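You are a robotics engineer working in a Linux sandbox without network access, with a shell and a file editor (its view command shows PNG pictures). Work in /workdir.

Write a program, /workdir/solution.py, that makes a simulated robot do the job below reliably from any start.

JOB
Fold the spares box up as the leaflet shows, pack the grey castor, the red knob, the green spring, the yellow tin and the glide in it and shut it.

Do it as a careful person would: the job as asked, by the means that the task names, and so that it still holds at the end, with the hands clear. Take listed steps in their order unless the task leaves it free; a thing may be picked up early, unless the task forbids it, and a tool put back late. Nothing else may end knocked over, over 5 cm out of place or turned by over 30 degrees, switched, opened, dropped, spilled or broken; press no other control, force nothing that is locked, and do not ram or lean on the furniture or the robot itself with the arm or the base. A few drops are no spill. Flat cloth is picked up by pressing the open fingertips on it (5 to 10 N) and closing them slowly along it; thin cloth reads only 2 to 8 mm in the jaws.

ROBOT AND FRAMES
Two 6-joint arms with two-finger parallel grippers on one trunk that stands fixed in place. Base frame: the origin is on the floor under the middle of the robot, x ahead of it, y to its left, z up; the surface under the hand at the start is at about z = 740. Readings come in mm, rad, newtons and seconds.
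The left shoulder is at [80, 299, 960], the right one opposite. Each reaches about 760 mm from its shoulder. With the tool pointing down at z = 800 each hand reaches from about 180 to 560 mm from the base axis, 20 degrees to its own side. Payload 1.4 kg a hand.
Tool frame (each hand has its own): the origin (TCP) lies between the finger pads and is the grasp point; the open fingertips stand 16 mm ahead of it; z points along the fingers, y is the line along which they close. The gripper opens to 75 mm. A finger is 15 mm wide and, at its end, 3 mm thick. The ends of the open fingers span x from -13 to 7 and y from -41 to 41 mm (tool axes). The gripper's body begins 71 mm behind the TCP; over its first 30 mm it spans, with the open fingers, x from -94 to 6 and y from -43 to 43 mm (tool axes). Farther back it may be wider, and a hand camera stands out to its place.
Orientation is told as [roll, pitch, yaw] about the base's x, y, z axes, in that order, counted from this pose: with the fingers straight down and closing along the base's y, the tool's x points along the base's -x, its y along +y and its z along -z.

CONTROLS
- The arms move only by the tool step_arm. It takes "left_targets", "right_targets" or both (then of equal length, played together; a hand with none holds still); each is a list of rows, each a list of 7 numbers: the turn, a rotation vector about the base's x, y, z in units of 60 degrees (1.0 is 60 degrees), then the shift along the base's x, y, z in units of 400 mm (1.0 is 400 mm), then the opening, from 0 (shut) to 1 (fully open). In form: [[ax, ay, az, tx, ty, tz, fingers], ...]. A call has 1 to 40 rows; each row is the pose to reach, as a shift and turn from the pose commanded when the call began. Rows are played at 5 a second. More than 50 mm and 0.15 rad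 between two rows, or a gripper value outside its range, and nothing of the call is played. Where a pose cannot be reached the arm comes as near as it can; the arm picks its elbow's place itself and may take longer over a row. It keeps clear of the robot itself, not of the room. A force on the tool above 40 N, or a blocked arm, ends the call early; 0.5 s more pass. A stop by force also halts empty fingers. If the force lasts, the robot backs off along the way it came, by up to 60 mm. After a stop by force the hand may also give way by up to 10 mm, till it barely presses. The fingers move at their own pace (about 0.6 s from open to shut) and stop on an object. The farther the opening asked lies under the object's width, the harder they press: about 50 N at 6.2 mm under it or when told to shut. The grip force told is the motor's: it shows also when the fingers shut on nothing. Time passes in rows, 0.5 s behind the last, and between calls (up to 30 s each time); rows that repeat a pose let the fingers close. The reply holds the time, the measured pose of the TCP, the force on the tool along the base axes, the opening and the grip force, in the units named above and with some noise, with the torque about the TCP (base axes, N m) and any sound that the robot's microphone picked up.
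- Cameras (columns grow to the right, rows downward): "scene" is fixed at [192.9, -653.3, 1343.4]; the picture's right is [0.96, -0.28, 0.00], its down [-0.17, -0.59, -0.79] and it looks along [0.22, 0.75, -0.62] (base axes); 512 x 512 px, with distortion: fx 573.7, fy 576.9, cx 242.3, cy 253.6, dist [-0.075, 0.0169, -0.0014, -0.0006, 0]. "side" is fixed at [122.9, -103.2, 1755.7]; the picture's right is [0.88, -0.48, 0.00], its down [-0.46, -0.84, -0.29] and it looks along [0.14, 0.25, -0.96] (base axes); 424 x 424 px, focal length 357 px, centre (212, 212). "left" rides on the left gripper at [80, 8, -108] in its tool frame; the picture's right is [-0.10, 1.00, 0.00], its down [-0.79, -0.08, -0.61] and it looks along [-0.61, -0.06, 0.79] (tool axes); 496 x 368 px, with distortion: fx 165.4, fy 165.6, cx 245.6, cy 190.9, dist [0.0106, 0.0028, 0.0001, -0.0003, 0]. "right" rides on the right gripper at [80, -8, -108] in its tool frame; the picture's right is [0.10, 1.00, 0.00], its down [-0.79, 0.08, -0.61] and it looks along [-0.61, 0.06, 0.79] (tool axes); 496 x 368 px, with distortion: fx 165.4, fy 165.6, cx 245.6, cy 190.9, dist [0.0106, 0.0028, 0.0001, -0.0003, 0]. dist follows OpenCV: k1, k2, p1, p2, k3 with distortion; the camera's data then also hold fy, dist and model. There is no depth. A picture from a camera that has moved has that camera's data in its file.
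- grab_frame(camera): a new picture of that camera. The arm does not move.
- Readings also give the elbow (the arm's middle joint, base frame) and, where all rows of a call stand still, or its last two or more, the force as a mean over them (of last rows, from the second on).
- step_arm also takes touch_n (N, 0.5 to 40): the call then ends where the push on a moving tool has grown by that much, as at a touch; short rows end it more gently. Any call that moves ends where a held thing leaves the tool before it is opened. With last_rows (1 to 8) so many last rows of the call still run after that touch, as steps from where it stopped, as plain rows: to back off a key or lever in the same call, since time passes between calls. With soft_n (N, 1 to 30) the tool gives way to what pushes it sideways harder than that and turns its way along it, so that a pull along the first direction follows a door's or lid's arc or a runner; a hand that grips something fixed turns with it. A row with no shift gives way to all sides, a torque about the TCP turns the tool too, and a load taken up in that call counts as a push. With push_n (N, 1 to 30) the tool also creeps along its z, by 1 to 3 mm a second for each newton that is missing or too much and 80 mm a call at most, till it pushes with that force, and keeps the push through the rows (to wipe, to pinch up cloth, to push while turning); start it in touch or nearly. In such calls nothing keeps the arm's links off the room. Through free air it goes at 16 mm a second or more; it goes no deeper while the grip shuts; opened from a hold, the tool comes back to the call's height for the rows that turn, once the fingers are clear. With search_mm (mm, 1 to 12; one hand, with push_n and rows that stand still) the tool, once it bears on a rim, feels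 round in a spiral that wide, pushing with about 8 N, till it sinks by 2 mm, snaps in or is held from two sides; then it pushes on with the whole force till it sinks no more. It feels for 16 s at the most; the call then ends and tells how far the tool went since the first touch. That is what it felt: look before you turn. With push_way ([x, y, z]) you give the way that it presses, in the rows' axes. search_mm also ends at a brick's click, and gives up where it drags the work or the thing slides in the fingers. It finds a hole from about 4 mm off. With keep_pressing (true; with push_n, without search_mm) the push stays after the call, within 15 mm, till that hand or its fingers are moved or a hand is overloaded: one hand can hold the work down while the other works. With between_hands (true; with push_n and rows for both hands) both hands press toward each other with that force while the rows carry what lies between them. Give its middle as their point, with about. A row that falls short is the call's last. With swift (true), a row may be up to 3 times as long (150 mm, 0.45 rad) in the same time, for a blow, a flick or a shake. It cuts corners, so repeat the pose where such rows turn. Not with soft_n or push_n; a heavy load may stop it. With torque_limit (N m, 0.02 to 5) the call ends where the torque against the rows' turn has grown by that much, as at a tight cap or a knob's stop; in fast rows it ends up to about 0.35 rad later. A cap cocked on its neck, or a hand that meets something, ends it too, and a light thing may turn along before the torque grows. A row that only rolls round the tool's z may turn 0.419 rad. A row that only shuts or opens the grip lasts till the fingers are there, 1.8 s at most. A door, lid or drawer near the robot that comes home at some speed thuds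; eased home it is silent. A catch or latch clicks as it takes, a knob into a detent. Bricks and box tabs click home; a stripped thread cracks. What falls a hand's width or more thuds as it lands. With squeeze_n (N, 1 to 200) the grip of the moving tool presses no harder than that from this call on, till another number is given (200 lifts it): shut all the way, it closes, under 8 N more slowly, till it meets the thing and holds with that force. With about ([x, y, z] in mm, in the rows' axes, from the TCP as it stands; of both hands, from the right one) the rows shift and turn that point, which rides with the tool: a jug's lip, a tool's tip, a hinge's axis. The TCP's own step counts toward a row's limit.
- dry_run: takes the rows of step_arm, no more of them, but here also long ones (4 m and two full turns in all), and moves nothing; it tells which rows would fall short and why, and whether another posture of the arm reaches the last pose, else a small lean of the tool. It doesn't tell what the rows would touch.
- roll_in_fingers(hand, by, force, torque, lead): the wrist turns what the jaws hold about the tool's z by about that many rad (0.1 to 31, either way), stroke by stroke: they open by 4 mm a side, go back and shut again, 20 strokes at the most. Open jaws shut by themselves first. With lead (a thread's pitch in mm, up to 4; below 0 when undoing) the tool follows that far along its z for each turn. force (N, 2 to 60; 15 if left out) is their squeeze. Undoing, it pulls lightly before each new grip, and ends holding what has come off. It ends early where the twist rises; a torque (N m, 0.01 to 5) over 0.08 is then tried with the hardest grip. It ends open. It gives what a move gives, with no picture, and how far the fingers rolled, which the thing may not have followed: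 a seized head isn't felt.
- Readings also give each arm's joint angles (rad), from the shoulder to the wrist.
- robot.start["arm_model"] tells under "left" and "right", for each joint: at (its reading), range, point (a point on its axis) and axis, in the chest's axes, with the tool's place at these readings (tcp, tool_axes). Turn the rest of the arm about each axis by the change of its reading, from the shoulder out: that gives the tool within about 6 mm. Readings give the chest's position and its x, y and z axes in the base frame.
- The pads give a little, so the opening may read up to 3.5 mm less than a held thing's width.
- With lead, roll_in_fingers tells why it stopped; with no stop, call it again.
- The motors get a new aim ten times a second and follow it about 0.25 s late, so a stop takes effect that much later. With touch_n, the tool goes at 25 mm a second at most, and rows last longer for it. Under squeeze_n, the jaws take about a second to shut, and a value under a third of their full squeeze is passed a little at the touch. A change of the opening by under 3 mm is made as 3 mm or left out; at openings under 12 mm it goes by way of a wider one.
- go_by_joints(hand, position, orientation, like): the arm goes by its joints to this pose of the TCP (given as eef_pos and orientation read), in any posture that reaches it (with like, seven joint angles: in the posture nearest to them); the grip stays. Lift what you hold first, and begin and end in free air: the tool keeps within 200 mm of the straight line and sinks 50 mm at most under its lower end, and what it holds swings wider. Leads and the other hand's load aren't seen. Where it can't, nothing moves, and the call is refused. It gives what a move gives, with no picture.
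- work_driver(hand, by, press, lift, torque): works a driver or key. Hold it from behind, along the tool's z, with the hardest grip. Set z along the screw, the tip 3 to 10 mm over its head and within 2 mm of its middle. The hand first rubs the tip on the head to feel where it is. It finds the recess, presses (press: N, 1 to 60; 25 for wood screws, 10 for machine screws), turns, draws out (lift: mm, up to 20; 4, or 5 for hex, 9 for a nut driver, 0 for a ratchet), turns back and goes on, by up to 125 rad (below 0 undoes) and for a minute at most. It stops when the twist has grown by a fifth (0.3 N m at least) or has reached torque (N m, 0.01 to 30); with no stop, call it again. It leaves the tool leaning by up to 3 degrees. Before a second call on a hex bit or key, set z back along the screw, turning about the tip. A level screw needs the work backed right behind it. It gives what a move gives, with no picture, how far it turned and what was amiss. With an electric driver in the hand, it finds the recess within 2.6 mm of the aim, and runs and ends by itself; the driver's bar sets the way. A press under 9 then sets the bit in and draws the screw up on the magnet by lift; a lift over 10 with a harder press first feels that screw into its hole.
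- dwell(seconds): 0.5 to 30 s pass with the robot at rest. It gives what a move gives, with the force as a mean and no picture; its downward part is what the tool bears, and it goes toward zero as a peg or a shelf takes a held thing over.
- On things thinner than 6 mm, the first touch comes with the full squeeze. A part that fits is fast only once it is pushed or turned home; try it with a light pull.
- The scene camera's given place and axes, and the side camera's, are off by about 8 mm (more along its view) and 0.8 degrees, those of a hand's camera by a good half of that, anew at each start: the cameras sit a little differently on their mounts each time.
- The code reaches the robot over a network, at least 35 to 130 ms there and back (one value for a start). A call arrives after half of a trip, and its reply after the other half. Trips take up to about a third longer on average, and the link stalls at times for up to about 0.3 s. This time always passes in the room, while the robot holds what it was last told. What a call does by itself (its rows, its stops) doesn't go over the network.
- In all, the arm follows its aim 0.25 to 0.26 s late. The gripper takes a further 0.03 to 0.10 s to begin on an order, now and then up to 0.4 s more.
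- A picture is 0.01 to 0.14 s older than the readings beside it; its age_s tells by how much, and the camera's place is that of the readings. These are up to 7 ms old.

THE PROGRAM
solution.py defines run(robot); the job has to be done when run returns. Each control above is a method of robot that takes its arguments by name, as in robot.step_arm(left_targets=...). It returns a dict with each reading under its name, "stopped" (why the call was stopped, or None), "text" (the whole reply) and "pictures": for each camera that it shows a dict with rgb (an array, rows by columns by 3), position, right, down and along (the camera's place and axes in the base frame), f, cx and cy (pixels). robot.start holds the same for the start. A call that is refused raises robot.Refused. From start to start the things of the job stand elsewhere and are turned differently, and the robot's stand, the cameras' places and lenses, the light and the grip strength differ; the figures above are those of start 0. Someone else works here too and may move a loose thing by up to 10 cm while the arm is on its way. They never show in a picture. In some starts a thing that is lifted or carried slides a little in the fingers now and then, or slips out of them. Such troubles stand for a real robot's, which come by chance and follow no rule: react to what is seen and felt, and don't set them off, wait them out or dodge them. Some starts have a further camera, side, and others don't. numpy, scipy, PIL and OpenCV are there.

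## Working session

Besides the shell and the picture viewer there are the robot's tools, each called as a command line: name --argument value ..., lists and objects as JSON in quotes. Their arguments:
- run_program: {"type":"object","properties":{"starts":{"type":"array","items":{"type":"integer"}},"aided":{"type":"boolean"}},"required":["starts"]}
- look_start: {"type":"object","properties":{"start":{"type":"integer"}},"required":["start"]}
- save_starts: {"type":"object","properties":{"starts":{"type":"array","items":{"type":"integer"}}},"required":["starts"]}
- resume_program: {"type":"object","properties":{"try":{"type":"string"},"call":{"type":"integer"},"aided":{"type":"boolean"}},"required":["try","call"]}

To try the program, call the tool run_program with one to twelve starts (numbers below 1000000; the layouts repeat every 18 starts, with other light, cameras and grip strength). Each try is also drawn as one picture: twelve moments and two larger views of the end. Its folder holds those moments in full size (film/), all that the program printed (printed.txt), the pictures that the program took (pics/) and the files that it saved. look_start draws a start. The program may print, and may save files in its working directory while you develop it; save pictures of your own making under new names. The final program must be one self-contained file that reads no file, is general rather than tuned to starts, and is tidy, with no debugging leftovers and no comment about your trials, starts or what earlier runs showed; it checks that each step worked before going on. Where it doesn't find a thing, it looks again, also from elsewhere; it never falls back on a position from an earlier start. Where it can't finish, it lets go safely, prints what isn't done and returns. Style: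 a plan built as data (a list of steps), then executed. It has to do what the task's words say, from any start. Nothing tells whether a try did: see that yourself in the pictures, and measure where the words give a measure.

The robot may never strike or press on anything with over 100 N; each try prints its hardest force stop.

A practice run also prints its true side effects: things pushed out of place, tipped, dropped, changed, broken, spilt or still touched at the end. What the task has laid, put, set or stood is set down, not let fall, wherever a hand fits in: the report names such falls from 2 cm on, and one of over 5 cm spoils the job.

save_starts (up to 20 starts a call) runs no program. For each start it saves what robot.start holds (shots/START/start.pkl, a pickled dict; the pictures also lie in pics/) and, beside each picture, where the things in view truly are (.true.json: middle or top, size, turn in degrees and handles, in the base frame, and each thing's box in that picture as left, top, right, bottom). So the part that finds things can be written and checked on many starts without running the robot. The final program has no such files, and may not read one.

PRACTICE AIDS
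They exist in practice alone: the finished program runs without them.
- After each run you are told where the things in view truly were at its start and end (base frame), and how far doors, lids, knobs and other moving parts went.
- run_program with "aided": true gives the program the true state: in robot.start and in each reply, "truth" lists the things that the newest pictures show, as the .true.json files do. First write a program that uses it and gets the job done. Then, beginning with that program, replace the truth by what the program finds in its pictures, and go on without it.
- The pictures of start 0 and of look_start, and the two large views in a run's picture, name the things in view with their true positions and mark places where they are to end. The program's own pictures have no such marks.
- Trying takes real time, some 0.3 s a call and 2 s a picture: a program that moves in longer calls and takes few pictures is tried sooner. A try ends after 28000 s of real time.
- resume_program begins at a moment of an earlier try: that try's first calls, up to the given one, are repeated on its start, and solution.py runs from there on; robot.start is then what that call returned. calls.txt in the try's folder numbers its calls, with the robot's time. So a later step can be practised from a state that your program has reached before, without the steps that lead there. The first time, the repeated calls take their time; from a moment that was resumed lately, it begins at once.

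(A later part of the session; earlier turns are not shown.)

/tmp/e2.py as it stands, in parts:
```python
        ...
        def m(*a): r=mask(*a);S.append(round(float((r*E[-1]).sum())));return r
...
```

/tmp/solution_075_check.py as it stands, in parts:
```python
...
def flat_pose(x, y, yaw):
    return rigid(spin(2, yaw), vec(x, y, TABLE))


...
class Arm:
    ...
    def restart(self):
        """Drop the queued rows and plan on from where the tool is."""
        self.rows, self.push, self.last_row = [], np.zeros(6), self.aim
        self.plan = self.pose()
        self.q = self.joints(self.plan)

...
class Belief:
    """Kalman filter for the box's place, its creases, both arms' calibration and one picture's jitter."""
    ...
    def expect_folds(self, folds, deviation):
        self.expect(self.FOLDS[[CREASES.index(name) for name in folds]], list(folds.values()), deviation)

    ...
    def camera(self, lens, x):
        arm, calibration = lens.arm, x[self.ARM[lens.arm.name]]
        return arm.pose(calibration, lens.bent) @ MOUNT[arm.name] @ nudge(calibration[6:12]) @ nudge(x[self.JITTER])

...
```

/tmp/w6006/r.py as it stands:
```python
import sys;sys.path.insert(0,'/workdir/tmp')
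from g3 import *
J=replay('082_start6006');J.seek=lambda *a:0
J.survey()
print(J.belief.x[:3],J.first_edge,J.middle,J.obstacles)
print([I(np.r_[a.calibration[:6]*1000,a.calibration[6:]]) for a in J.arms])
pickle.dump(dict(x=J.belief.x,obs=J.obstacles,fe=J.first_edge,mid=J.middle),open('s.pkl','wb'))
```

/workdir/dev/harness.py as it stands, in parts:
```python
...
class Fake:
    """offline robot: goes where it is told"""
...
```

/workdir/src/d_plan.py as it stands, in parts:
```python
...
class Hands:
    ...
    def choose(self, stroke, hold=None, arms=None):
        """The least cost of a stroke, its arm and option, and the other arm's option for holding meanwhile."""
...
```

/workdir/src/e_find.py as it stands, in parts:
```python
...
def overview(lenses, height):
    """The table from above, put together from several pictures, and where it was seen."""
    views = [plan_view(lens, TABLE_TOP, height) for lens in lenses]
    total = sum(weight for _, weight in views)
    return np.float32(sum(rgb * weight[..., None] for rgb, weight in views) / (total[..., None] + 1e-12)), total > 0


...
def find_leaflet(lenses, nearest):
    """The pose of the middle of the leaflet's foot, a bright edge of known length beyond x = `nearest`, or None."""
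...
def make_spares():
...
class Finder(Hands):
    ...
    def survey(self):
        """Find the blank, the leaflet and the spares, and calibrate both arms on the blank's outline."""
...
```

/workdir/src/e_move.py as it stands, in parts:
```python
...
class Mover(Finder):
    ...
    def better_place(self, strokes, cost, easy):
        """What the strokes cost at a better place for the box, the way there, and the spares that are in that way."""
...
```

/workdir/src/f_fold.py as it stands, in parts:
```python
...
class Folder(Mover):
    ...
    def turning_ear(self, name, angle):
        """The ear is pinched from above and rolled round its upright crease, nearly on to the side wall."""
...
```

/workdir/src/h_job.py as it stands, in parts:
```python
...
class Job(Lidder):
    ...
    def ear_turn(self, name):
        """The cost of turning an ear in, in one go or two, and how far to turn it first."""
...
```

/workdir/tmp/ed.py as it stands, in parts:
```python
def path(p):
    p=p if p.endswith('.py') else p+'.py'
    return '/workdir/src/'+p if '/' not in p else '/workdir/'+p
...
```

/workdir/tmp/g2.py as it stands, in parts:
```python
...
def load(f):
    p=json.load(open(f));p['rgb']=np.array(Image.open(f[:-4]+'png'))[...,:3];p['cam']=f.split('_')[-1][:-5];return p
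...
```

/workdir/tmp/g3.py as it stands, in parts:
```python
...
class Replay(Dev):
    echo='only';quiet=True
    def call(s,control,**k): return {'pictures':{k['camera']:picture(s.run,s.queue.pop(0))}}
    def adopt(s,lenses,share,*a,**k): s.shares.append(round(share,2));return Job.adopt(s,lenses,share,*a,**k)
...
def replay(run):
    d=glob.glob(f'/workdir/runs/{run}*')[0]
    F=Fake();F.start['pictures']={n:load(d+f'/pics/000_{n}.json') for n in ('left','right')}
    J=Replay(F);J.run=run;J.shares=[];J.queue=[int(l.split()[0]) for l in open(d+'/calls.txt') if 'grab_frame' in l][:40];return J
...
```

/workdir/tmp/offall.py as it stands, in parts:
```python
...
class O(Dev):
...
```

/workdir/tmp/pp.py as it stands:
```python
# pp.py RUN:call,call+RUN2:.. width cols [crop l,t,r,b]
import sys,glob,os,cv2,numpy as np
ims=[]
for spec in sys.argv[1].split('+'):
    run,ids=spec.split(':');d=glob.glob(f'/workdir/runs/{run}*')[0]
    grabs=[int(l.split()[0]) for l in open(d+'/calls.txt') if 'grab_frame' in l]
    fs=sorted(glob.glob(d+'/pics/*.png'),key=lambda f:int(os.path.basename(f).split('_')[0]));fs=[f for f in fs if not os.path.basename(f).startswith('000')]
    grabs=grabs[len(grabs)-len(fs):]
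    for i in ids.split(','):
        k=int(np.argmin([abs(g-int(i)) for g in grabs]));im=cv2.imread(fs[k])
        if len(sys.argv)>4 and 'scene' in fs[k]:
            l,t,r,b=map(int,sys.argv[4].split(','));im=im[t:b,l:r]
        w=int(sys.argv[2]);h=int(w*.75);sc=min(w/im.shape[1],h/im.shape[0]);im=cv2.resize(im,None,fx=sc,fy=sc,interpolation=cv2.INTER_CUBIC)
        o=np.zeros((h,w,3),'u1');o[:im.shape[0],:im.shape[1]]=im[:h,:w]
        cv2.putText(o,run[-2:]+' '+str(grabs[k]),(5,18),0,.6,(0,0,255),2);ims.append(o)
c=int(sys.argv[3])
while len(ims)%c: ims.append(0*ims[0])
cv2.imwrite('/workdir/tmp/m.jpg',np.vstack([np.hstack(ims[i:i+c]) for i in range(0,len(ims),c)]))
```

```bash
cd /workdir; cat src/b_arm.py; sed -n 1,218p src/a_base.py
```

```text
from a_base import *
# ---------------------------------------------------------------- the arms

DOWN = np.diag([-1.0, 1.0, -1.0])
LOWEST = np.array([-2.583, -1.536, 0.38, -1.536, 0.035, -2.059])
HIGHEST = np.array([3.019, 2.059, 3.054, 1.536, 3.107, 2.059])
STIFFNESS = np.array([75, 72, 75, 21, 18, 15.0])      # N m / rad of the servos
DRAG = np.array([3.5, 10, 7, 5, 6, 6]) * 1e-3         # rad by which friction makes a joint trail
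FLEX = np.array([1, 1.2, 0.5, 5, 7, 3]) * 1e-3        # rad / N m that the encoders do not see
PLAY = np.array([2.6, 0.6, 0, 0, 1, 0.7]) * 1e-3      # rad of backlash
LINK_WEIGHTS = np.array([0, 1.4, 1, 0.45, 0.4, 0.75]) * 9.81
TIP = np.array([0, 0, 16.0])
OPEN = 75.0


def chain(side, q):
    """Points on the six joint axes, the axes, and the tool's pose. side: 1 left, -1 right."""
    q = np.moveaxis(q, -1, 0)
    A0 = spin(2, q[0])
    A1 = A0 @ spin(1, q[1])
    A2 = A1 @ spin(1, q[2] - np.pi / 2)
    A3 = A2 @ spin(1, q[3] - np.pi / 2)
    A4 = A3 @ spin(0, np.pi / 2 - q[4])
    A5 = A4 @ spin(2, -q[5])
    steps = [0 * A0[..., 0] + [60, -300, 960], A0 @ [20, 0, 0], A1 @ [0, 0, 264], A2 @ [245, 0, 60],
             A3 @ [0, 0, -74], 0 * A0[..., 0], A5 @ [-44, 0, -166.3]]
    mirror = np.array([1, -side, 1])
    points = np.cumsum(np.stack(steps, -2), -2) * mirror
    axes = np.stack([A0[..., 2], A0[..., 1], A0[..., 1], A0[..., 1], -A3[..., 0], -A4[..., 2]], -2)
    R = A5 @ DOWN * np.outer(mirror, mirror)
    return points[..., :6, :], axes * mirror * -side, rigid(R, points[..., 6, :])


def joints_of(side, T):
    """Joint angles for tool pose(s); beyond its reach the elbow comes out over-stretched."""
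    mirror = np.array([1, -side, 1])
    M = T[..., :3, :3] * np.outer(mirror, mirror) @ DOWN
    wrist = T[..., :3, 3] * mirror + M @ [44, 0, 166.3] - [60, -300, 960]
    q0 = np.arctan2(wrist[..., 1], wrist[..., 0])
    N = spin(2, -q0) @ M
    pitch = np.arctan2(N[..., 0, 2], N[..., 2, 2])
    out = np.hypot(wrist[..., 0], wrist[..., 1]) - 20 + 74 * np.sin(pitch)
    up = wrist[..., 2] + 74 * np.cos(pitch)
    upper, fore = 264.0, np.hypot(245, 60)
    cosine = (out ** 2 + up ** 2 - upper ** 2 - fore ** 2) / (2 * upper * fore)
    bend = np.arccos(np.clip(cosine, -1, 1))
    q1 = np.arctan2(out, up) - np.arctan2(fore * np.sin(bend), upper + fore * np.cos(bend))
    q2 = bend + np.arctan2(60, 245) - np.maximum(cosine - 1, 0)
    return np.stack([q0, q1, q2, pitch - q1 - q2 + np.pi, np.arccos(np.clip(-N[..., 1, 2], -1, 1)),
                     -np.arctan2(N[..., 1, 0], N[..., 1, 1])], -1)


def joint_room(q):
    return np.minimum(q - LOWEST, HIGHEST - q).min(-1)


def hand(yaw, lean_x=0.0, lean_y=0.0):
    """Tool orientation: fingers down, turned by yaw, then their tips swung towards +x and +y."""
    return spin(1, -rad(lean_x)) @ spin(0, rad(lean_y)) @ spin(2, rad(yaw)) @ DOWN


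def place(R, point, at=TIP):
    """The tool pose with orientation R that has the tool's point `at` at `point`."""
    return rigid(R, np.asarray(point, float) - times(R, at))


def rows_to(A, B):
    """The poses of the fewest rows that lead from one pose to another."""
    distance, angle = gap(A, B)
    n = int(max(distance / 48, angle / 0.145)) + 1
    return [blend(A, B, k / n) for k in range(1, n + 1)]


class Arm:
    """Turns true poses and wanted forces into rows for a soft arm with calibration errors.

    The calibration holds six joint offsets, the camera's mount and the pose of the arm's foot.
    """

    def __init__(self, name, reply, calibration):
        self.name, self.side = name, 1 if name == 'left' else -1
        self.calibration = calibration
        self.heading = np.zeros(6)
        self.at, self.load, self.bulk, self.mishaps = TIP, None, 0.0, []
        self.home = place(hand(15 * self.side), [290, 400 * self.side, 930])
        self.read(reply)
        self.opening, self.aim, self.settled = OPEN, self.told, np.inf
        self.restart()

    def read(self, reply):
        R = Rotation.from_euler('xyz', reply[self.name + '_orientation']).as_matrix() @ DOWN
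        self.told = rigid(R, reply[self.name + '_eef_pos'])
        self.force = np.array(reply[self.name + '_force'], float)
        self.width = float(reply[self.name + '_width'])

    def restart(self):
        """Drop the queued rows and plan on from where the tool is."""
        self.rows, self.push, self.last_row = [], np.zeros(6), self.aim
        self.plan = self.pose()
        self.q = self.joints(self.plan)

    def settle(self):
        """A stop may leave the robot's aim elsewhere than thought; the next readings in free air tell where."""
        if self.settled < 4 and self.load is None and not self.push.any():
            self.settled += 1
            aim = chain(self.side, joints_of(self.side, self.told) + DRAG * self.heading)[2]
            self.aim = blend(self.aim, aim, 1 / self.settled)

    def foot(self, calibration):
        centre = np.array([60, 300 * self.side, 960.0])
        R = turn(calibration[15:18])
        return rigid(R, centre + calibration[12:15] - R @ centre)

    def joints(self, T):
        return joints_of(self.side, inverse(self.foot(self.calibration)) @ T)

    def yielding(self, q, push, at):
        """What the joints give unseen under weight and push, and the torques of the push."""
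        P, Z, T = chain(self.side, q)
        lever = apply(T, at)[..., None, :] - P
        torque = np.sum(np.cross(Z, lever) * push[..., None, :3] + Z * push[..., None, 3:], -1) * 1e-3
        centres = (P + P[..., [0, 2, 3, 4, 4, 5], :]) / 2
        centres[..., 5, :] += 70 * Z[..., 5, :]
        carried = np.triu(np.ones((6, 6))) * LINK_WEIGHTS
        moment = carried @ centres - P * carried.sum(1)[:, None]
        weight = (moment[..., 0] * Z[..., 1] - moment[..., 1] * Z[..., 0]) * 1e-3
        return FLEX * (weight - torque) - PLAY * np.clip(self.heading + torque / 0.3, -1, 1), torque

    def aim_joints(self, q, push, at):
        give, torque = self.yielding(q, push, at)
        return q - self.calibration[:6] - give + torque / STIFFNESS

    def softness(self, T, at=TIP):
        """The matrix of how far (mm / N) a point of the tool gives way."""
        P, Z, tool = chain(self.side, self.joints(T))
        speed = np.cross(Z, apply(tool, at)[..., None, :] - P)
        return np.swapaxes(speed, -1, -2) @ (speed / STIFFNESS[:, None]) * 1e-3

    def firmest(self, T, at=TIP):
        """The hardest press downwards that does not take the aim so far off that the arm counts as blocked."""
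        return np.minimum(19, 88 / np.linalg.norm(self.softness(T, at)[..., 2], axis=-1))

    def bent_joints(self):
        q = joints_of(self.side, self.told)
        return q + self.yielding(q, self.push, self.at)[0]

    def pose(self, calibration=None, bent=None):
        """Where the tool truly is."""
        calibration = self.calibration if calibration is None else calibration
        bent = self.bent_joints() if bent is None else bent
        return self.foot(calibration) @ chain(self.side, bent + calibration[:6])[2]

    def lag(self):
        return apply(self.plan, self.at) - apply(self.pose(), self.at)

    def force_for(self, offset):
        """The force by which the aim has to change to move the tool's point so far, rather too little than too much."""
        return np.linalg.solve(self.softness(self.plan, self.at) + 0.3 * np.eye(3), offset)

    def add(self, q, push):
        self.heading = np.clip(self.heading + 3 * (q - self.q) / DRAG, -1, 1)
        aim = self.aim_joints(q, push, self.at) + DRAG * self.heading
        T = chain(self.side, np.clip(aim, LOWEST - 0.025, HIGHEST + 0.025))[2]
        self.rows += [(row, self.opening) for row in rows_to(self.last_row, T)]
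        self.last_row, self.q = T, q

    def go(self, T, push=(), opening=None, at=None, step=30.0):
        """Queue a straight move of the tool's point `at`, ending with this force and torque there."""
        push = np.r_[push, np.zeros(6 - len(push))]
        self.opening = self.opening if opening is None else opening
        self.at = self.at if at is None else at
        point = rigid(p=self.at)
        distance, angle = gap(self.plan @ point, T @ point)
        n = int(max(distance / step, angle / 0.12, np.linalg.norm((push - self.push)[:3]) / 4.5)) + 1
        for u in np.arange(1, n + 1) / n:
            pose = blend(self.plan @ point, T @ point, u) @ inverse(point)
            self.add(self.joints(pose), self.push + u * (push - self.push))
        self.plan, self.push = T, push
        return self

    def swing(self, path):
        """Queue a free move through these joint angles."""
        self.push = np.zeros(6)
        for q in path:
            self.add(q, self.push)
        self.plan = self.foot(self.calibration) @ chain(self.side, self.q)[2]
        return self

    def wait(self, rows=1, opening=None):
        self.opening = self.opening if opening is None else opening
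        self.rows += [(self.last_row, self.opening)] * rows
        return self

    def targets(self):
        return [[*rotvec(T[:3, :3] @ self.aim[:3, :3].T) / rad(60), *(T[:3, 3] - self.aim[:3, 3]) / 400, opening / OPEN]
                for T, opening in self.rows[:40]]

    def played(self, count, short=(0, 0)):
        """Take rows off the queue, the last of which fell short by this distance and angle."""
        before, last = [self.aim, *[T for T, _ in self.rows]][count - 1:count + 1]
        self.aim = blend(last, before, min(1, np.max(np.divide(short, np.maximum(gap(before, last), (1, 0.02))))))
        self.rows = self.rows[count:]

    def rise(self, height):
        return self.go(self.plan).go(shift(0, 0, height) @ self.plan)


def beads(a, b, n):
    return np.linspace(a, b, n)


def finger_beads():
    """Spheres (x, y, z, radius) that fill one shut finger, from its tip up."""
    rows = []
    for depth, n in ((2, 2), (11, 3), (23, 4), (38, 5), (56, 5), (74, 5)):
        taper = np.interp(np.linspace(0, 1, n), [0, 0.35, 1], [0.3 if depth > 30 else 0.12, 0.28, 0.12])
        radius = (3.5 + depth * taper) / 2
        x = np.linspace(7 - radius[0], -8 - 1.08 * depth + radius[-1], n)
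        rows.append(np.c_[x, radius, np.full(n, 16 - depth), radius])
    return np.vstack(rows)


FINGER = finger_beads()
BODY = np.vstack([beads((-10, -29, -86, 23), (-76, -26, -86, 23), 3), beads((-10, 29, -86, 23), (-76, 26, -86, 23), 3),
                  beads((-44, 0, -115, 33), (-44, 0, -175, 33), 3), beads((10, 0, -125, 14), (86, 0, -116, 20), 4)])
HAND = 2 * len(FINGER) + len(BODY)
TIP_BEADS = np.flatnonzero(np.tile(FINGER[:, 2] > 0, 2))
PAD_BEADS = np.flatnonzero(np.tile(FINGER[:, 2] > -45, 2))
RADII = np.r_[FINGER[:, 3], FINGER[:, 3], BODY[:, 3], [36] * 2, [38] * 5, [42, 48, 52], [50, 46, 44, 44]]


def arm_beads(side, q, opening):
    """Centres of the spheres (RADII) that fill fingers, hand, wrist and arm."""
    P, Z, T = chain(side, q)
    finger = FINGER[:, :3] + vec(0, np.asarray(opening)[..., None] / 2, 0)
    body = np.broadcast_to(BODY[:, :3], finger.shape[:-2] + (len(BODY), 3))
    tool = np.concatenate([finger, finger * [1, -1, 1], body], -2)
    shoulder, elbow, fore, wrist = (P[..., k:k + 1, :] for k in (1, 2, 3, 4))
    forward = Z[..., 4:5, :] * side
    return np.concatenate([tool @ np.swapaxes(T[..., :3, :3], -1, -2) + T[..., None, :3, 3],
                           wrist + forward * [[45], [70]], wrist + (fore - wrist) * [[0.55], [1]],
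                           fore + (elbow - fore) * np.linspace(0.15, 1, 6)[:, None],
                           elbow + (shoulder - elbow) * np.linspace(0.18, 0.72, 4)[:, None]], -2)
"""Folds the spares box as its leaflet shows, packs the five spares and shuts it.

Lengths are mm, forces N, angles of creases degrees. The box frame has its origin on the table
under the middle of the base, x towards a side wall and y towards the lid.
"""
import contextlib
import copy
import functools
import itertools
import re
from dataclasses import dataclass, field, replace

import cv2
import numpy as np
from scipy.sparse.csgraph import dijkstra
from scipy.spatial.transform import Rotation

TABLE = 740.0
UP = np.array([0.0, 0.0, 1.0])
rad = np.radians


class Trouble(Exception):
    """A step did not go as planned."""


class NoRoom(Trouble):
    """No way was found for the hands to do something."""


# ---------------------------------------------------------------- geometry

def spin(axis, angle):
    """Rotation(s) about the x (0), y (1) or z (2) axis."""
    c, s = np.cos(angle), np.sin(angle)
    i, j = (axis + 1) % 3, (axis + 2) % 3
    R = np.zeros(np.shape(angle) + (3, 3))
    R[..., axis, axis] = 1
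    R[..., i, i], R[..., i, j], R[..., j, i], R[..., j, j] = c, -s, s, c
    return R


def turn(vector):
    return cv2.Rodrigues(np.array(vector, float))[0]


def rotvec(R):
    return Rotation.from_matrix(R).as_rotvec()


def vec(x, y, z):
    return np.stack(np.broadcast_arrays(x, y, z), -1).astype(float)


def times(R, v):
    v = np.asarray(v, float)
    return v @ R.T if R.ndim == 2 else (R @ v[..., None])[..., 0]


def rigid(R=np.eye(3), p=(0, 0, 0)):
    T = np.zeros(np.broadcast_shapes(R.shape[:-2], np.shape(p)[:-1]) + (4, 4))
    T[..., :3, :3], T[..., :3, 3], T[..., 3, 3] = R, p, 1
    return T


def shift(x, y, z):
    return rigid(p=vec(x, y, z))


def apply(T, points):
    return times(T[..., :3, :3], points) + T[..., :3, 3]


def inverse(T):
    R = np.swapaxes(T[..., :3, :3], -1, -2)
    return rigid(R, -times(R, T[..., :3, 3]))


def nudge(x):
    return rigid(turn(x[3:6]), x[:3])


def gap(A, B):
    """Distance and angle between two poses."""
    return np.linalg.norm(B[:3, 3] - A[:3, 3]), np.linalg.norm(rotvec(B[:3, :3] @ A[:3, :3].T))


def blend(A, B, u):
    R = turn(u * rotvec(B[:3, :3] @ A[:3, :3].T)) @ A[:3, :3]
    return rigid(R, A[:3, 3] + u * (B[:3, 3] - A[:3, 3]))


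def flat_pose(x, y, yaw):
    return rigid(spin(2, yaw), vec(x, y, TABLE))


def moved(planes, T):
    """The planes (outward normal, offset) of a convex solid after a rigid motion."""
    normals = planes[:, :3] @ T[:3, :3].T
    return np.hstack([normals, planes[:, 3:] + normals @ T[:3, 3:]])


def beyond(points, planes):
    """For each plane, how far the points lie outside it."""
    planes = planes.astype(points.dtype)
    return (planes[:, :3] @ points.reshape(-1, 3).T - planes[:, 3:]).reshape(len(planes), *points.shape[:-1])


def solid_distance(points, planes):
    return beyond(points, planes).max(0)


def capped(vector, length):
    return vector / max(np.linalg.norm(vector) / length, 1)


def grid(*axes):
    return np.array(list(itertools.product(*axes)), float)


# ---------------------------------------------------------------- the blank

HALF = 1.5   # half the thickness of the card
WALL = 53.0  # from the crease at a wall's foot to the one at its top


@dataclass
class Panel:
    """A convex piece of card; it lies `way` from its crease, which is `offset` from the origin."""
    parent: str
    way: tuple
    offset: float
    corners: np.ndarray

    def __post_init__(self):
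        V = np.array(self.corners, float)
        if np.sum(V[:, 0] * np.roll(V[:, 1], -1) - V[:, 1] * np.roll(V[:, 0], -1)) < 0:
            V = V[::-1]
        self.corners = V
        sides = np.roll(V, -1, 0) - V
        lengths = np.hypot(*sides.T)
        sides = sides / lengths[:, None]
        normals = vec(sides[:, 1], -sides[:, 0], 0)
        self.planes = np.vstack([[0, 0, 1, HALF], [0, 0, -1, HALF],
                                 np.c_[normals, np.sum(normals[:, :2] * V, 1)]])
        self.edge_points = np.array([[*(a + d * t), z, *d, 0] for a, d, n in zip(V, sides, lengths)
                                     for t in np.arange(min(5, n / 2), n - 1, 6) for z in (HALF, -HALF)])
        self.width = (V @ self.way).max() - self.offset
        self.length = np.ptp(V @ self.way[::-1])


def make_panels():
    def band(x0, y0, x1, y1):
        return [(x0, y0), (x1, y1), (-x1, y1), (-x0, y0)]

    panels = {'base': Panel('', (0, 0), 0, band(96.6, -76.5, 96.6, 76.5)),
              'front': Panel('base', (0, -1), 76.5, band(96.6, -76.5, 96.6, -129.5)),
              'top': Panel('front', (0, -1), 129.5, band(93.8, -129.5, 93.8, -136.6)),
              'inner': Panel('top', (0, -1), 136.6, band(93.8, -136.6, 90.9, -189.2)),
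              'back': Panel('base', (0, 1), 76.5, band(96.6, 76.5, 96.6, 129.5)),
              'lid': Panel('back', (0, 1), 129.5, band(92.9, 129.5, 92.9, 273.4)),
              'flap': Panel('lid', (0, 1), 272.5, band(87.2, 273.4, 75.4, 317.2))}
    tab = np.array([(36, -189.2), (36, -192.1), (68, -192.1), (68, -189.2)])
    side = np.array([(96.6, -73.3), (149.8, -73.3), (149.8, 73.3), (96.6, 73.3)])
    ear = np.array([(99.5, 73.3), (147.9, 73.3), (147.9, 113.9), (138, 133.7), (99.5, 133.7)])
    wing = np.array([(92.9, 135.5), (107, 141.3), (122, 157.7), (137, 185.3), (137, 248.7), (92.9, 266.2)])
    for s, name in ((1, 'right '), (-1, 'left ')):
        panels[name + 'tab'] = Panel('inner', (0, -1), 189.2, tab * [s, 1])
        panels[name + 'side'] = Panel('base', (s, 0), 96.6, side * [s, 1])
        panels[name + 'back ear'] = Panel(name + 'side', (0, 1), 73.3, ear * [s, 1])
        panels[name + 'front ear'] = Panel(name + 'side', (0, -1), 73.3, ear * [s, -1])
        panels[name + 'wing'] = Panel('lid', (s, 0), 92, wing * [s, 1])
    return panels


PANELS = make_panels()
CREASES = [name for name in PANELS if name != 'base' and not name.endswith('tab')]
SIDES, WINGS = ('right side', 'left side'), ('right wing', 'left wing')
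FRONT_EARS, BACK_EARS = ('right front ear', 'left front ear'), ('right back ear', 'left back ear')
EARS = BACK_EARS + FRONT_EARS
FRONT = ('front', 'top', 'inner')


def panel_frames(folds):
    """For each panel, the map from the flat blank (z = 0 in mid card) to the box frame."""
    frames = {'base': shift(0, 0, HALF)}
    for name, panel in list(PANELS.items())[1:]:
        x, y = panel.way
        hinge = vec(x, y, 0) * panel.offset
        R = turn(vec(y, -x, 0) * rad(folds.get(name, 0.0)))
        frames[name] = frames[panel.parent] @ rigid(R, hinge - R @ hinge)
    return frames


def crease_frame(name):
    """On the flat blank: origin on the panel's crease, x along the panel, z up."""
    x = vec(*PANELS[name].way, 0)
    return rigid(np.c_[x, np.cross(UP, x), UP], x * PANELS[name].offset)


def rest_after(fold):
    """The angle that a crease springs back to."""
    return max(0.0, 0.59 * (fold - 15.5), fold - 69)


def crease_moment(name, angle, rest):
    """N mm to hold a crease, which now rests at `rest`, at this angle."""
    farthest = min(max(rest, 0) / 0.59 + 15.5, max(rest, 0) + 69)
    share = np.clip((angle - rest) / (farthest - rest), 0, 1)
    ears = np.interp(angle, [130, 150], [0, 230]) if name.endswith('side') else 0  # their roots meet the walls
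    share *= 0.5 if name in ('top', 'inner') else 1
    return PANELS[name].length * (1.5 + 0.0116 * max(angle, farthest)) * share + ears


def card_distance(points, name, frame):
    """Distance of points from a panel."""
    out = np.maximum(beyond(points, moved(PANELS[name].planes, frame)), 0)
    return np.sqrt((out[0] + out[1]) ** 2 + out[2:].max(0) ** 2)
```

```bash
cd /workdir; export OMP_NUM_THREADS=1 OPENBLAS_NUM_THREADS=1; sed -i "s/return {'pictures':{k\['camera'\]:picture(s.run,s.queue.pop(0))}}/return {'text':'','pictures':{k['camera']:picture(s.run,s.queue.pop(0))}}/" tmp/g3.py; cd /tmp/w6006; time python3 r.py; grep -c grab /workdir/runs/082_start6006/calls.txt; awk '{printf "%s:%s%s ", $1,$2,($4=="grab_frame"?"G":"")}' /workdir/runs/082_start6006/calls.txt
```

```text
[ 433.791 -122.037   -0.26 ] 263.9670741271078 -86.9381250969089 [array([[  -0.86 ,    0.106,    0.5  , -178.615],
       [   0.993,   -0.122,    0.   ,  833.486],
       [   0.   ,    0.   ,    1.   , 1010.   ],
       [   0.122,    0.993,    0.   ,  170.911],
       [  -0.122,   -0.993,    0.   ,  249.089]])]
[array([ -1, -15,   8,  15,  -2,   1,  -3,  -6,  -4,   0,   0,   0,   5,   0,  -6,   0,   0,   0]), array([ -6,  -8,  14,  -5, -25, -21,   3,   0,  -1,   0,   0,   0,   1,  -3,   0,   0,   0,   0])]
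70
1:1.4 2:5.0 3:5.0G 4:5.1G 5:8.4 6:11.6 7:11.6G 8:11.7G 9:16.2 10:20.6 11:20.6G 12:20.7G 13:26.3 14:30.1 15:30.1G 16:30.2G 17:33.6 18:37.0 19:37.0G 20:37.1G 21:39.9 22:42.6 23:42.7G 24:42.8G 25:58.9 26:63.7 27:63.8G 28:66.7 29:69.0 30:73.2 31:74.3 32:78.4 33:78.5G 34:81.7 35:86.1 36:86.1G 37:91.6 38:91.6G 39:94.3 40:95.3 41:98.7 42:98.7G 43:101.2 44:102.8 45:103.8 46:105.0 47:106.2 48:107.1 49:107.9 50:110.5 51:111.7 52:112.8 53:113.8 54:114.7 55:115.7 56:116.6 57:117.6 58:118.5 59:119.3 60:120.0 61:120.9 62:124.0 63:125.8 64:129.0 65:132.1 66:132.2G 67:140.8 68:141.5 69:146.7 70:146.8G 71:156.9 72:161.8 73:161.8G 74:163.1 75:163.2G 76:165.4 77:168.6 78:170.1 79:177.6 80:177.6G 81:181.1 82:183.6 83:183.7G 84:188.3 85:193.3 86:193.4G 87:196.7 88:199.4 89:201.6 90:201.6G 91:205.9 92:205.9G 93:209.0 94:211.4 95:215.7 96:216.9 97:222.2 98:222.3G 99:228.9 100:238.4 101:239.3 102:239.3G 103:249.7 104:252.0 105:252.0G 106:254.8 107:255.7 108:260.3 109:260.4G 110:262.8 111:264.5 112:265.5 113:266.5 114:267.5 115:268.4 116:269.4 117:270.1 118:270.9 119:271.6 120:274.0 121:275.0 122:275.9 123:276.9 124:277.8 125:278.8 126:279.5 127:280.2 128:281.2 129:282.1 130:282.9 131:283.9 132:284.6 133:285.4 134:288.1 135:290.1 136:293.5 137:302.8 138:305.5 139:305.5G 140:314.2 141:322.5 142:322.6G 143:328.5 144:328.5G 145:331.2 146:332.2 147:336.9 148:336.9G 149:340.0 150:341.0 151:341.9 152:342.9 153:344.0 154:344.8 155:345.5 156:346.3 157:347.2 158:347.9 159:348.7 160:349.4 161:350.2 162:350.9 163:353.7 164:355.5 165:359.5 166:368.7 167:371.2 168:371.3G 169:379.9 170:388.2 171:388.2G 172:396.1 173:396.1G 174:399.0 175:401.4 176:405.7 177:406.9 178:414.8 179:414.9G 180:422.7 181:428.3 182:428.3G 183:433.4 184:436.4 185:436.4G 186:439.3 187:441.6 188:446.0 189:447.1 190:450.7 191:450.7G 192:455.5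 193:461.1 194:461.1G 195:472.4 196:472.5G 197:475.2 198:476.1 199:480.6 200:480.6G 201:484.3 202:489.5 203:492.4 204:494.4 205:497.2 206:497.2G 207:499.9 208:500.9 209:507.1 210:507.1G 211:510.8 212:517.6 213:521.7 214:523.5 215:533.9 216:536.7 217:536.7G 218:539.4 219:540.4 220:544.8 221:544.8G 222:548.2 223:553.4 224:556.4 225:558.2 226:560.8 227:560.8G 228:563.5 229:564.5 230:573.2 231:575.8 232:575.8G 233:579.3 234:586.1 235:590.2 236:592.0 237:619.5 238:623.0 239:623.1G 240:625.8 241:626.7 242:634.3 243:634.4G 244:637.7 245:642.9 246:645.8 247:647.6 248:651.4 249:653.2 250:655.2 251:655.9 252:657.1 253:663.1 254:666.1 255:671.8 256:671.8G 257:676.7 258:685.4 259:685.5G 260:689.3 261:690.4 262:692.5 263:693.6 264:694.8 265:703.4 266:704.3 267:711.4 268:711.5G 269:717.8 270:723.4 271:723.5G 272:727.3 273:728.5 274:730.0 275:731.2 276:732.3 277:736.8 278:737.8 279:743.6 280:743.7G 281:748.5 282:755.7 283:755.7G 284:760.0 285:761.2 286:763.1 287:764.3 288:765.4 289:769.2 290:770.1 291:775.2 292:775.3G 293:779.4 294:785.1 295:785.1G 296:789.3 297:790.5 298:792.2 299:793.4 300:794.7 301:800.1 302:801.1 303:805.9 304:806.0G 305:810.0 306:814.8 307:814.9G 308:819.0 309:820.2 310:822.2 311:823.3 312:824.1 313:831.3 314:832.3 315:841.0 316:841.1G 317:848.8 318:853.7 319:853.7G 320:857.8 321:859.7 322:860.9 323:861.6 324:862.8 325:866.2 326:867.1 327:872.4 328:872.5G 329:876.9 330:885.5 331:885.5G 332:889.7 333:890.8 334:892.8 335:893.9 336:894.7 337:902.0 338:902.9 339:908.2 340:908.2G 341:912.7 342:922.1 343:922.8 344:922.9G 345:927.4 346:928.5 347:930.5 348:931.6 349:932.8 350:941.5 351:942.5 352:948.5 353:948.6G 354:953.6 355:962.4 356:962.5G 357:964.2 358:965.4 359:966.1 360:967.3 361:968.1 362:975.7 363:976.7 
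real	0m5.735s
user	0m5.595s
sys	0m0.209s
```

```bash
cd /tmp/w6006; export OMP_NUM_THREADS=1 OPENBLAS_NUM_THREADS=1; cat > q.py <<'E'
import sys;sys.path.insert(0,'/workdir/tmp')
from offall import *
S=pickle.load(open('/tmp/w6006/s.pkl','rb'))
def make(box=(405,-48,-8),rf=-41,rb=-41):
    J=O(Fake());J.belief.x[:]=S['x'];J.obstacles=S['obs'];J.first_edge,J.middle=S['fe'],S['mid']
    for a in J.arms: a.calibration=J.belief.x[Belief.ARM[a.name]];a.restart()
    J.spares=make_spares()
    for n,p in zip(J.spares,[(280,-351,0),(593,-403,0),(312,-456,0),(345,323,0),(561,332,0)]): J.spares[n].pose=flat_pose(*p)
    J.belief.x[:3]=np.array(box)*[1,1,1/57.3]
    J.belief.expect_folds({'right side':90,'left side':90,'left front ear':88,'left back ear':88,'right front ear':rf,'right back ear':rb,'top':8,'inner':5},1)
    return J
if __name__=='__main__':
  for rest in (-41,-30,-22):
    J=make(rf=rest,rb=rest)
    for name in ('right front ear','right back ear'):
        t=time.time();print(rest,name,J.ear_turn(name),[round(J.choose(J.turning_ear(name,a))[0],1) for a in (30,55,90,162)],round(time.time()-t,1))
    J.efforts=[];t=time.time()
    print(J.better_place(lambda job:job.ear_turn('right back ear')[0],np.inf,2.9),J.efforts,time.time()-t)
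E
python3 q.py
```

```text
-41 right front ear (np.float64(2.2775181303829335), 162) [np.float64(0.2), np.float64(0.2), np.float64(0.2), np.float64(1.5)] 0.7
-41 right back ear (np.float64(3.0706456918420546), 90) [np.float64(0.8), np.float64(0.8), np.float64(0.8), inf] 2.0
(np.float64(2.722416526055713), [array([405. , -48. ,  -0.1]), array([405., -15.,   0.])], ['yellow tin']) ['405,-15,0:2.5*'] 2.732084274291992
-30 right front ear (np.float64(2.320065373224839), 162) [np.float64(0.2), np.float64(0.2), np.float64(0.2), np.float64(1.4)] 0.6
-30 right back ear (np.float64(3.0706456918420546), 90) [np.float64(0.7), np.float64(0.7), np.float64(0.7), inf] 1.9
(np.float64(2.722416526055713), [array([405. , -48. ,  -0.1]), array([405., -15.,   0.])], ['yellow tin']) ['405,-15,0:2.5*'] 2.633312463760376
-22 right front ear (np.float64(2.316209403133076), 162) [np.float64(0.2), np.float64(0.2), np.float64(0.2), np.float64(1.4)] 0.6
-22 right back ear (np.float64(3.0706456918420546), 90) [np.float64(0.7), np.float64(0.7), np.float64(0.7), inf] 1.9
(np.float64(2.722416526055713), [array([405. , -48. ,  -0.1]), array([405., -15.,   0.])], ['yellow tin']) ['405,-15,0:2.5*'] 2.598353624343872
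```

```bash
cd /workdir; python3 tmp/pp.py 082_start6006:180,217,232,243,256,259,268,271,356 496 3
```

```text
(no output)
```

View /workdir/tmp/m.jpg

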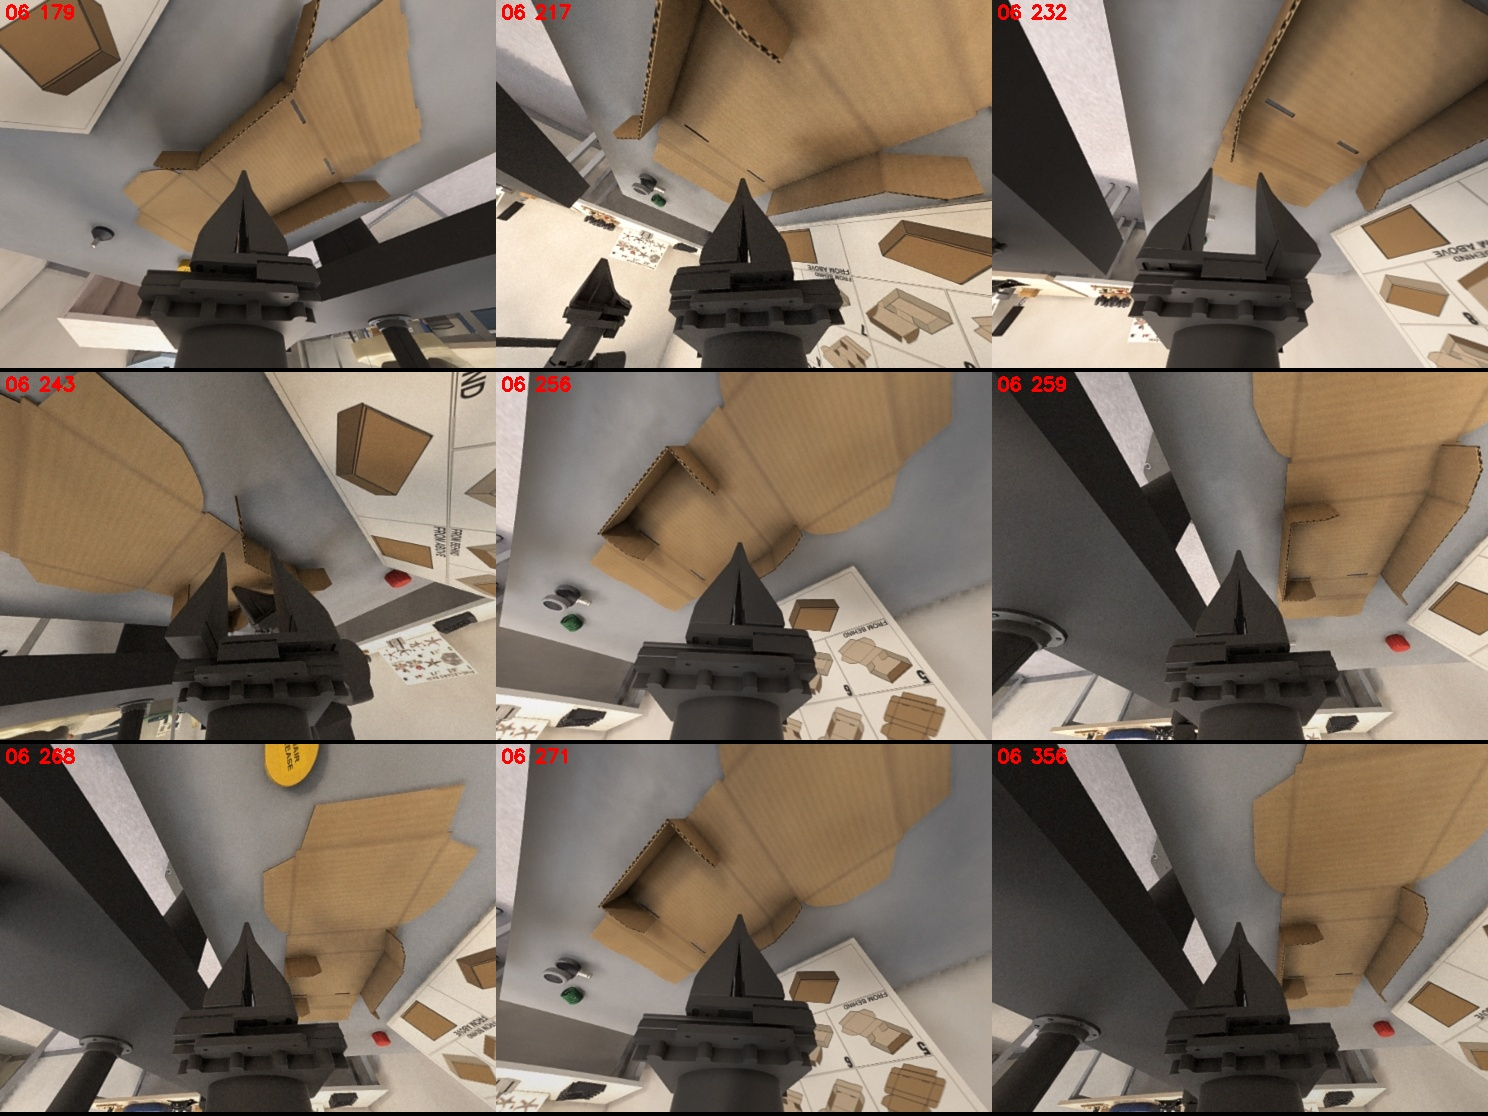

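```bash
cd /tmp/w6006; export OMP_NUM_THREADS=1 OPENBLAS_NUM_THREADS=1; cat > q2.py <<'E'
from q import *
for rb in (30,44,55):
    J=make(rb=rb)
    for name in ('right front ear','right back ear'):
        t=time.time();print(rb,name,J.ear_turn(name),[round(J.choose(J.turning_ear(name,a))[0],1) for a in (30,55,90,162)],round(time.time()-t,1))
    J.efforts=[];t=time.time()
    print(J.better_place(lambda job:job.ear_turn('right back ear')[0],np.inf,2.9),J.efforts,time.time()-t)
E
python3 q2.py; sed -n 95,269p /workdir/src/c_sight.py
```

```text
30 right front ear (np.float64(2.62379060143712), 162) [np.float64(0.2), np.float64(0.2), np.float64(0.2), np.float64(1.5)] 4.2
30 right back ear (np.float64(2.7063697542638874), 162) [np.float64(0.2), np.float64(0.2), np.float64(0.2), np.float64(1.3)] 0.7
(np.float64(2.786586646454266), [array([405. , -48. ,  -0.1]), array([405., -15.,   0.])], ['yellow tin']) ['405,-15,0:2.6*'] 0.48140621185302734
44 right front ear (np.float64(2.5239504698442623), 162) [np.float64(0.2), np.float64(0.2), np.float64(0.2), np.float64(1.5)] 4.1
44 right back ear (np.float64(2.5706456813989202), 162) [np.float64(0.2), np.float64(0.2), np.float64(0.2), np.float64(1.3)] 0.8
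(np.float64(2.7865858097034044), [array([405. , -48. ,  -0.1]), array([405., -15.,   0.])], ['yellow tin']) ['405,-15,0:2.6*'] 0.5126841068267822
55 right front ear (np.float64(2.5314917576249645), 162) [np.float64(0.2), np.float64(0.2), np.float64(0.2), np.float64(1.5)] 4.0
55 right back ear (np.float64(2.570643586802593), 162) [np.float64(0.2), np.float64(0.2), np.float64(0.2), np.float64(1.3)] 0.8
(np.float64(2.324601454453374), [array([405. , -48. ,  -0.1]), array([405., -15.,   0.])], ['yellow tin']) ['405,-15,0:2.1*'] 0.5113153457641602
    """The edge points on the card's outline in a picture: their numbers, pixels and outward normals."""
    points = edge_points(frames)
    pixels = lens.pixels(points)
    along = lens.pixels(edge_points(frames, ahead=1.0)) - pixels
    length = np.hypot(*along.T)
    index = np.flatnonzero(lens.shows(points) & (length * points[:, 2] / lens.focal[0] > 0.25))[::every]
    pixels, normals = pixels[index], along[index, ::-1] * [1, -1] / length[index, None]
    card = np.array([cast(frames, lens.rays(pixels + normals * k)) < np.inf for k in (-5, -2.5, -0.15, 0.15, 2.5, 5)])
    outward, inward = card[:3].all(0) & ~card[3:].any(0), card[3:].all(0) & ~card[:3].any(0)
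    normals[inward] *= -1
    keep = outward | inward
    return index[keep], pixels[keep], normals[keep]


def find_edges(image, pixels, normals, span):
    """How far along each normal the card ends against the table, and whether it was seen to."""
    span = span[:, None]
    reach = np.ceil(span.max())
    k = np.arange(-reach - 3, reach + 4.0)
    lines = pixels[:, None] + normals[:, None] * k[:, None]
    colour = np.mean([sample(image, lines + normals[:, None, ::-1] * [-j, j]) for j in (-1.2, 0, 1.2)], 0)
    u = colour[..., 0] - colour[..., 2]
    fall = (u[:, :-4] + 1.5 * u[:, 1:-3] - 1.5 * u[:, 3:-1] - u[:, 4:]) / 2.5
    inner, outer, here, k = colour[:, :-6], colour[:, 6:], fall[:, 1:-1], k[3:-3]
    good = ((here >= fall[:, :-2]) & (here > fall[:, 2:]) & (here > 12) & (abs(k) <= span) & (warmth(inner) > 0.09)
            & (warmth(outer) < np.minimum(warmth(inner) - 0.12, 0.08)))
    score = good * np.minimum(here, 45) * np.exp(-0.7 * (k / span) ** 2)
    best = score.argmax(1)
    a, b, c = (fall[np.arange(len(pixels)), best + j] for j in range(3))
    return k[best] + np.clip(0.5 * (a - c) / np.minimum(a - 2 * b + c, -1e-6), -0.5, 0.5), score.max(1) > 0


def find_fingertip(grey, pixel, r=14):
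    """The pixel of the dark fingertip near this one, if it stands against an even background."""
    u, v = pixel.astype(int)
    patch = grey[v - r:v + r + 8, u - r:u + r + 1]
    light, dark = np.median(patch[:r // 2]), np.percentile(patch[-8:], 15)
    if light < 1.5 * dark + 10:
        return None
    count, labels = cv2.connectedComponents((patch < (light + dark) / 2).astype(np.uint8))
    finger = (labels == np.bincount(labels[-1], minlength=count)[1:].argmax() + 1).astype(np.uint8)
    top = np.flatnonzero(finger.any(1))[0]
    near = cv2.dilate(finger, np.ones((5, 5)))
    ring = (cv2.dilate(near, np.ones((5, 5))) > near)[:top + 8]
    core = cv2.erode(finger, np.ones((3, 3)))[top + 4:top + 9] > 0
    if not 4 < top < len(patch) - 9 or not core.any():
        return None
    around = patch[:top + 8][ring]
    light = np.median(around)
    if around.std() > 0.08 * light:
        return None
    cover = np.clip((light - patch) / (light - np.median(patch[top + 4:top + 9][core])), 0, 1) * near
    widths = cover.sum(1)
    row = np.interp(2.0, np.maximum.accumulate(widths[:top + 6]), np.arange(top + 6))
    middles = cover @ np.arange(2 * r + 1) / np.maximum(widths, 1e-6)
    return np.array([u - r + np.interp(row + np.arange(2, 6), np.arange(len(patch)), middles).mean(), v - r + row])


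def slopes(function, x, index):
    """Jacobian of a function with respect to some entries of x."""
    value = function(x)
    J = np.zeros((len(value), len(x)))
    for i in index:
        J[:, i] = (function(x + 1e-5 * (np.arange(len(x)) == i)) - value) / 1e-5
    return J


class Belief:
    """Kalman filter for the box's place, its creases, both arms' calibration and one picture's jitter."""

    PLACE = np.arange(3)
    FOLDS = np.arange(3, 3 + len(CREASES))
    ARM = {'left': FOLDS[-1] + 1 + np.arange(18), 'right': FOLDS[-1] + 19 + np.arange(18)}
    JITTER = FOLDS[-1] + 37 + np.arange(6)

    def __init__(self):
        self.x = np.zeros(self.JITTER[-1] + 1)
        self.P = np.eye(len(self.x)) * 0.2 ** 2
        self.tips = {name: ([], []) for name in self.ARM}
        for side, index in zip((1, -1), self.ARM.values()):
            self.expect(index, [0, -0.011, 0.012] + [0] * 9 + [2, 0, -2, 0, -0.014, 0],
                        [0.01, 0.012, 0.015, 0.04, 0.03, 0.05, 4, 4, 5] + [0.008] * 3 + [3, 4, 4, 0.008, 0.008, 0.003])
            (points, axes, tool), tie = chain(side, np.array([0, 0.3, 1.5, 1.3, 1.57, 0])), np.eye(len(self.x))
            # the wrist's errors turn the tool about the TCP, so they come with a shift of the foot
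            tie[np.ix_(index[12:15], index[3:6])] = np.cross(axes, points - tool[:3, 3])[3:].T
            self.P = tie @ self.P @ tie.T

    def box(self, x=None):
        return flat_pose(*(self.x if x is None else x)[self.PLACE])

    def folds(self, x=None):
        return dict(zip(CREASES, (self.x if x is None else x)[self.FOLDS]))

    def expect(self, index, value, deviation):
        self.x[index] = value
        self.P[index, :] = self.P[:, index] = 0
        self.P[index, index] = np.square(deviation)

    def expect_folds(self, folds, deviation):
        self.expect(self.FOLDS[[CREASES.index(name) for name in folds]], list(folds.values()), deviation)

    def loosen(self, mm):
        """Allow for the box having been nudged, and its bent creases with it."""
        bent = self.FOLDS[abs(self.x[self.FOLDS]) > 3]
        self.P[self.PLACE, self.PLACE] += np.square([mm, mm, mm / 120])
        self.P[bent, bent] = np.maximum(self.P[bent, bent], min(0.4 * mm, 4) ** 2)

    def camera(self, lens, x):
        arm, calibration = lens.arm, x[self.ARM[lens.arm.name]]
        return arm.pose(calibration, lens.bent) @ MOUNT[arm.name] @ nudge(calibration[6:12]) @ nudge(x[self.JITTER])

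    def see_fingertips(self, lens):
        """Correct a camera's mount by the open fingertips, where an earlier picture shows them alike."""
        index = self.ARM[lens.arm.name][6:12]
        for tip, sightings in zip(OPEN_TIPS, self.tips[lens.arm.name]):
            def pixel(x):
                return lens.pixels(apply(inverse(MOUNT[lens.arm.name] @ nudge(x[index])), tip))

            seen = find_fingertip(lens.image.mean(2), pixel(0 * self.x))
            if seen is None:
                continue
            sightings.append(seen)
            J, error = slopes(pixel, self.x, index), seen - pixel(self.x)
            S = J @ self.P @ J.T + 0.25 * np.eye(2)
            if error @ np.linalg.solve(S, error) < 14 and any(np.linalg.norm(seen - old) < 1 for old in sightings[:-1]):
                gain = self.P @ J.T @ np.linalg.inv(S)
                self.x, self.P = self.x + gain @ error, self.P - gain @ S @ gain.T

    def see_card(self, lens):
        """Fit the card's outline to a picture; returns the share of it that was found, and the camera's pose."""
        self.expect(self.JITTER, 0, [0.7] * 3 + [0.002] * 3)
        x, C, W, share = self.x.copy(), self.P, np.linalg.inv(self.P), 0.8

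        def view(x):
            return inverse(self.camera(lens, x)) @ self.box(x)

        for round_ in range(7):
            V, frames = view(x), panel_frames(self.folds(x))
            index, pixels, normals = silhouette(lens, {name: V @ T for name, T in frames.items()})
            if len(index) < 8:
                break

            def across(V, points):
                return np.sum(lens.pixels(apply(V, points)) * normals, 1)

            points = edge_points(frames, index)
            J = (slopes(lambda x: across(view(x), points), x, np.r_[self.PLACE, self.ARM[lens.arm.name], self.JITTER])
                 + slopes(lambda x: across(V, edge_points(panel_frames(self.folds(x)), index)), x, self.FOLDS))
            doubt = np.maximum(np.sum(J @ self.P * J, 1) * 0.36 ** round_, np.sum(J @ C * J, 1))
            span = np.clip(2.5 * np.sqrt(doubt), 3, 28)
            offset, found = find_edges(lens.image, pixels, normals, span)
            J, offset, span, change = J[found], offset[found], span[found], np.zeros(len(x))
            for k in (2, 3, 5):
                scale = np.maximum(span / k, 0.6)
                weight = 0.2 / scale ** 2 / (1 + ((offset - J @ change) / scale) ** 2) ** 1.5
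                H = W + J.T @ (J * weight[:, None])
                change = np.linalg.solve(H, J.T @ (weight * offset) - W @ (x - self.x))
            x, C = x + change, np.linalg.inv(H)
            tolerance = np.maximum(1.2, 1.8 * lens.focal[0] / apply(V, points[found])[:, 2])
            share = (np.sum(abs(offset - J @ change) < tolerance) + 8) / (len(index) + 10)
        self.x, self.P, pose = x, (C + C.T) / 2, self.camera(lens, x)
        self.x[self.JITTER] = 0
        return share, pose

    def fitted(self, lenses):
        """Fit a copy to these pictures, loosened if that helps; returns the share found, the copy and the poses."""
        fits = []
        for slack in (0, 8):
            belief = copy.deepcopy(self)
            belief.loosen(slack)
            shares, poses = zip(*map(belief.see_card, lenses))
            fits.append(((np.mean(shares) + min(shares)) / 2 - slack / 120, belief, poses))
            if fits[-1][0] > 0.75:
                break
        return max(fits, key=lambda fit: fit[0])
```

```bash
cd /tmp/w6006; export OMP_NUM_THREADS=1 OPENBLAS_NUM_THREADS=1; sed -n 66,84p /workdir/src/e_find.py; cat > r2.py <<'E'
import sys;sys.path.insert(0,'/workdir/tmp')
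from g3 import *
import e_find
J=replay('082_start6006');J.seek=lambda *a:0
J.survey()
def leaf():
    for lens in J.first_lenses: lens.pose=J.belief.camera(lens,J.belief.x)
    T=find_leaflet(J.first_lenses,J.first_edge+120);return None if T is None else (I(T[:2,3]),round(yaw_of(T)))
bm=e_find.best_match;ev=[]
def spy(p,t): r=bm(p,t);ev.append((p[0][0],r[0]));return r
e_find.best_match=spy
x0=J.belief.x.copy();r=np.random.default_rng(0)
print(leaf(),ev[-1][1])
rgb,seen=overview(J.first_lenses,0)
cv2.imwrite('/workdir/tmp/m.jpg',np.vstack([np.clip(rgb[...,::-1],0,255),np.dstack([ev[-1][0]*255]*3)]).astype('u1'))
for k in range(10):
    J.belief.x=x0+2*r.multivariate_normal(0*x0,J.belief.P);print(leaf(),round(float(ev[-1][1]),2))
E
python3 r2.py
```

```text
    """The card (1) and the table round it (-1)."""
    card = card_mask(eye, folds, 2 * CELL)
    return 2 * card - cv2.dilate(card, np.ones((15, 15)))


def find_leaflet(lenses, nearest):
    """The pose of the middle of the leaflet's foot, a bright edge of known length beyond x = `nearest`, or None."""
    rgb, seen = overview(lenses, 0)
    light = cv2.blur(rgb[..., 1] + rgb[..., 2] / 2, (3, 3))
    step = np.roll(light, -2, 0) / (np.roll(light, 2, 0) + 1)
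    evidence = np.clip((step - 1.15) / 0.2, 0, 1) * np.roll(warmth(rgb) < 0.14, 3, 0)
    evidence = np.where(cv2.erode(np.uint8(seen), np.ones((7, 7))), evidence, 0.3) * (TABLE_TOP[..., 0] > nearest)
    x, y = np.moveaxis(abs(square(LEAFLET_HALF + 60, 2 * CELL)), -1, 0)
    line = np.float32((x < 1) * np.where(y < LEAFLET_HALF, 1, -1))
    share, found = best_match([(evidence, line)], rad(np.arange(-40, 41)))
    return flat_pose(*found) if share > 0.4 else None


def rings(*sizes):
(array([ 624, -116]), -7) 0.5388147
(array([ 620, -116]), -6) 0.56
(array([ 624, -108]), -6) 0.57
(array([ 628, -124]), -6) 0.53
(array([ 616, -120]), -7) 0.44
(array([ 620, -100]), -5) 0.48
(array([ 620, -128]), -6) 0.41
(array([ 620, -128]), -7) 0.53
(array([624, -92]), -7) 0.55
None 0.38
(array([ 620, -124]), -7) 0.51
```

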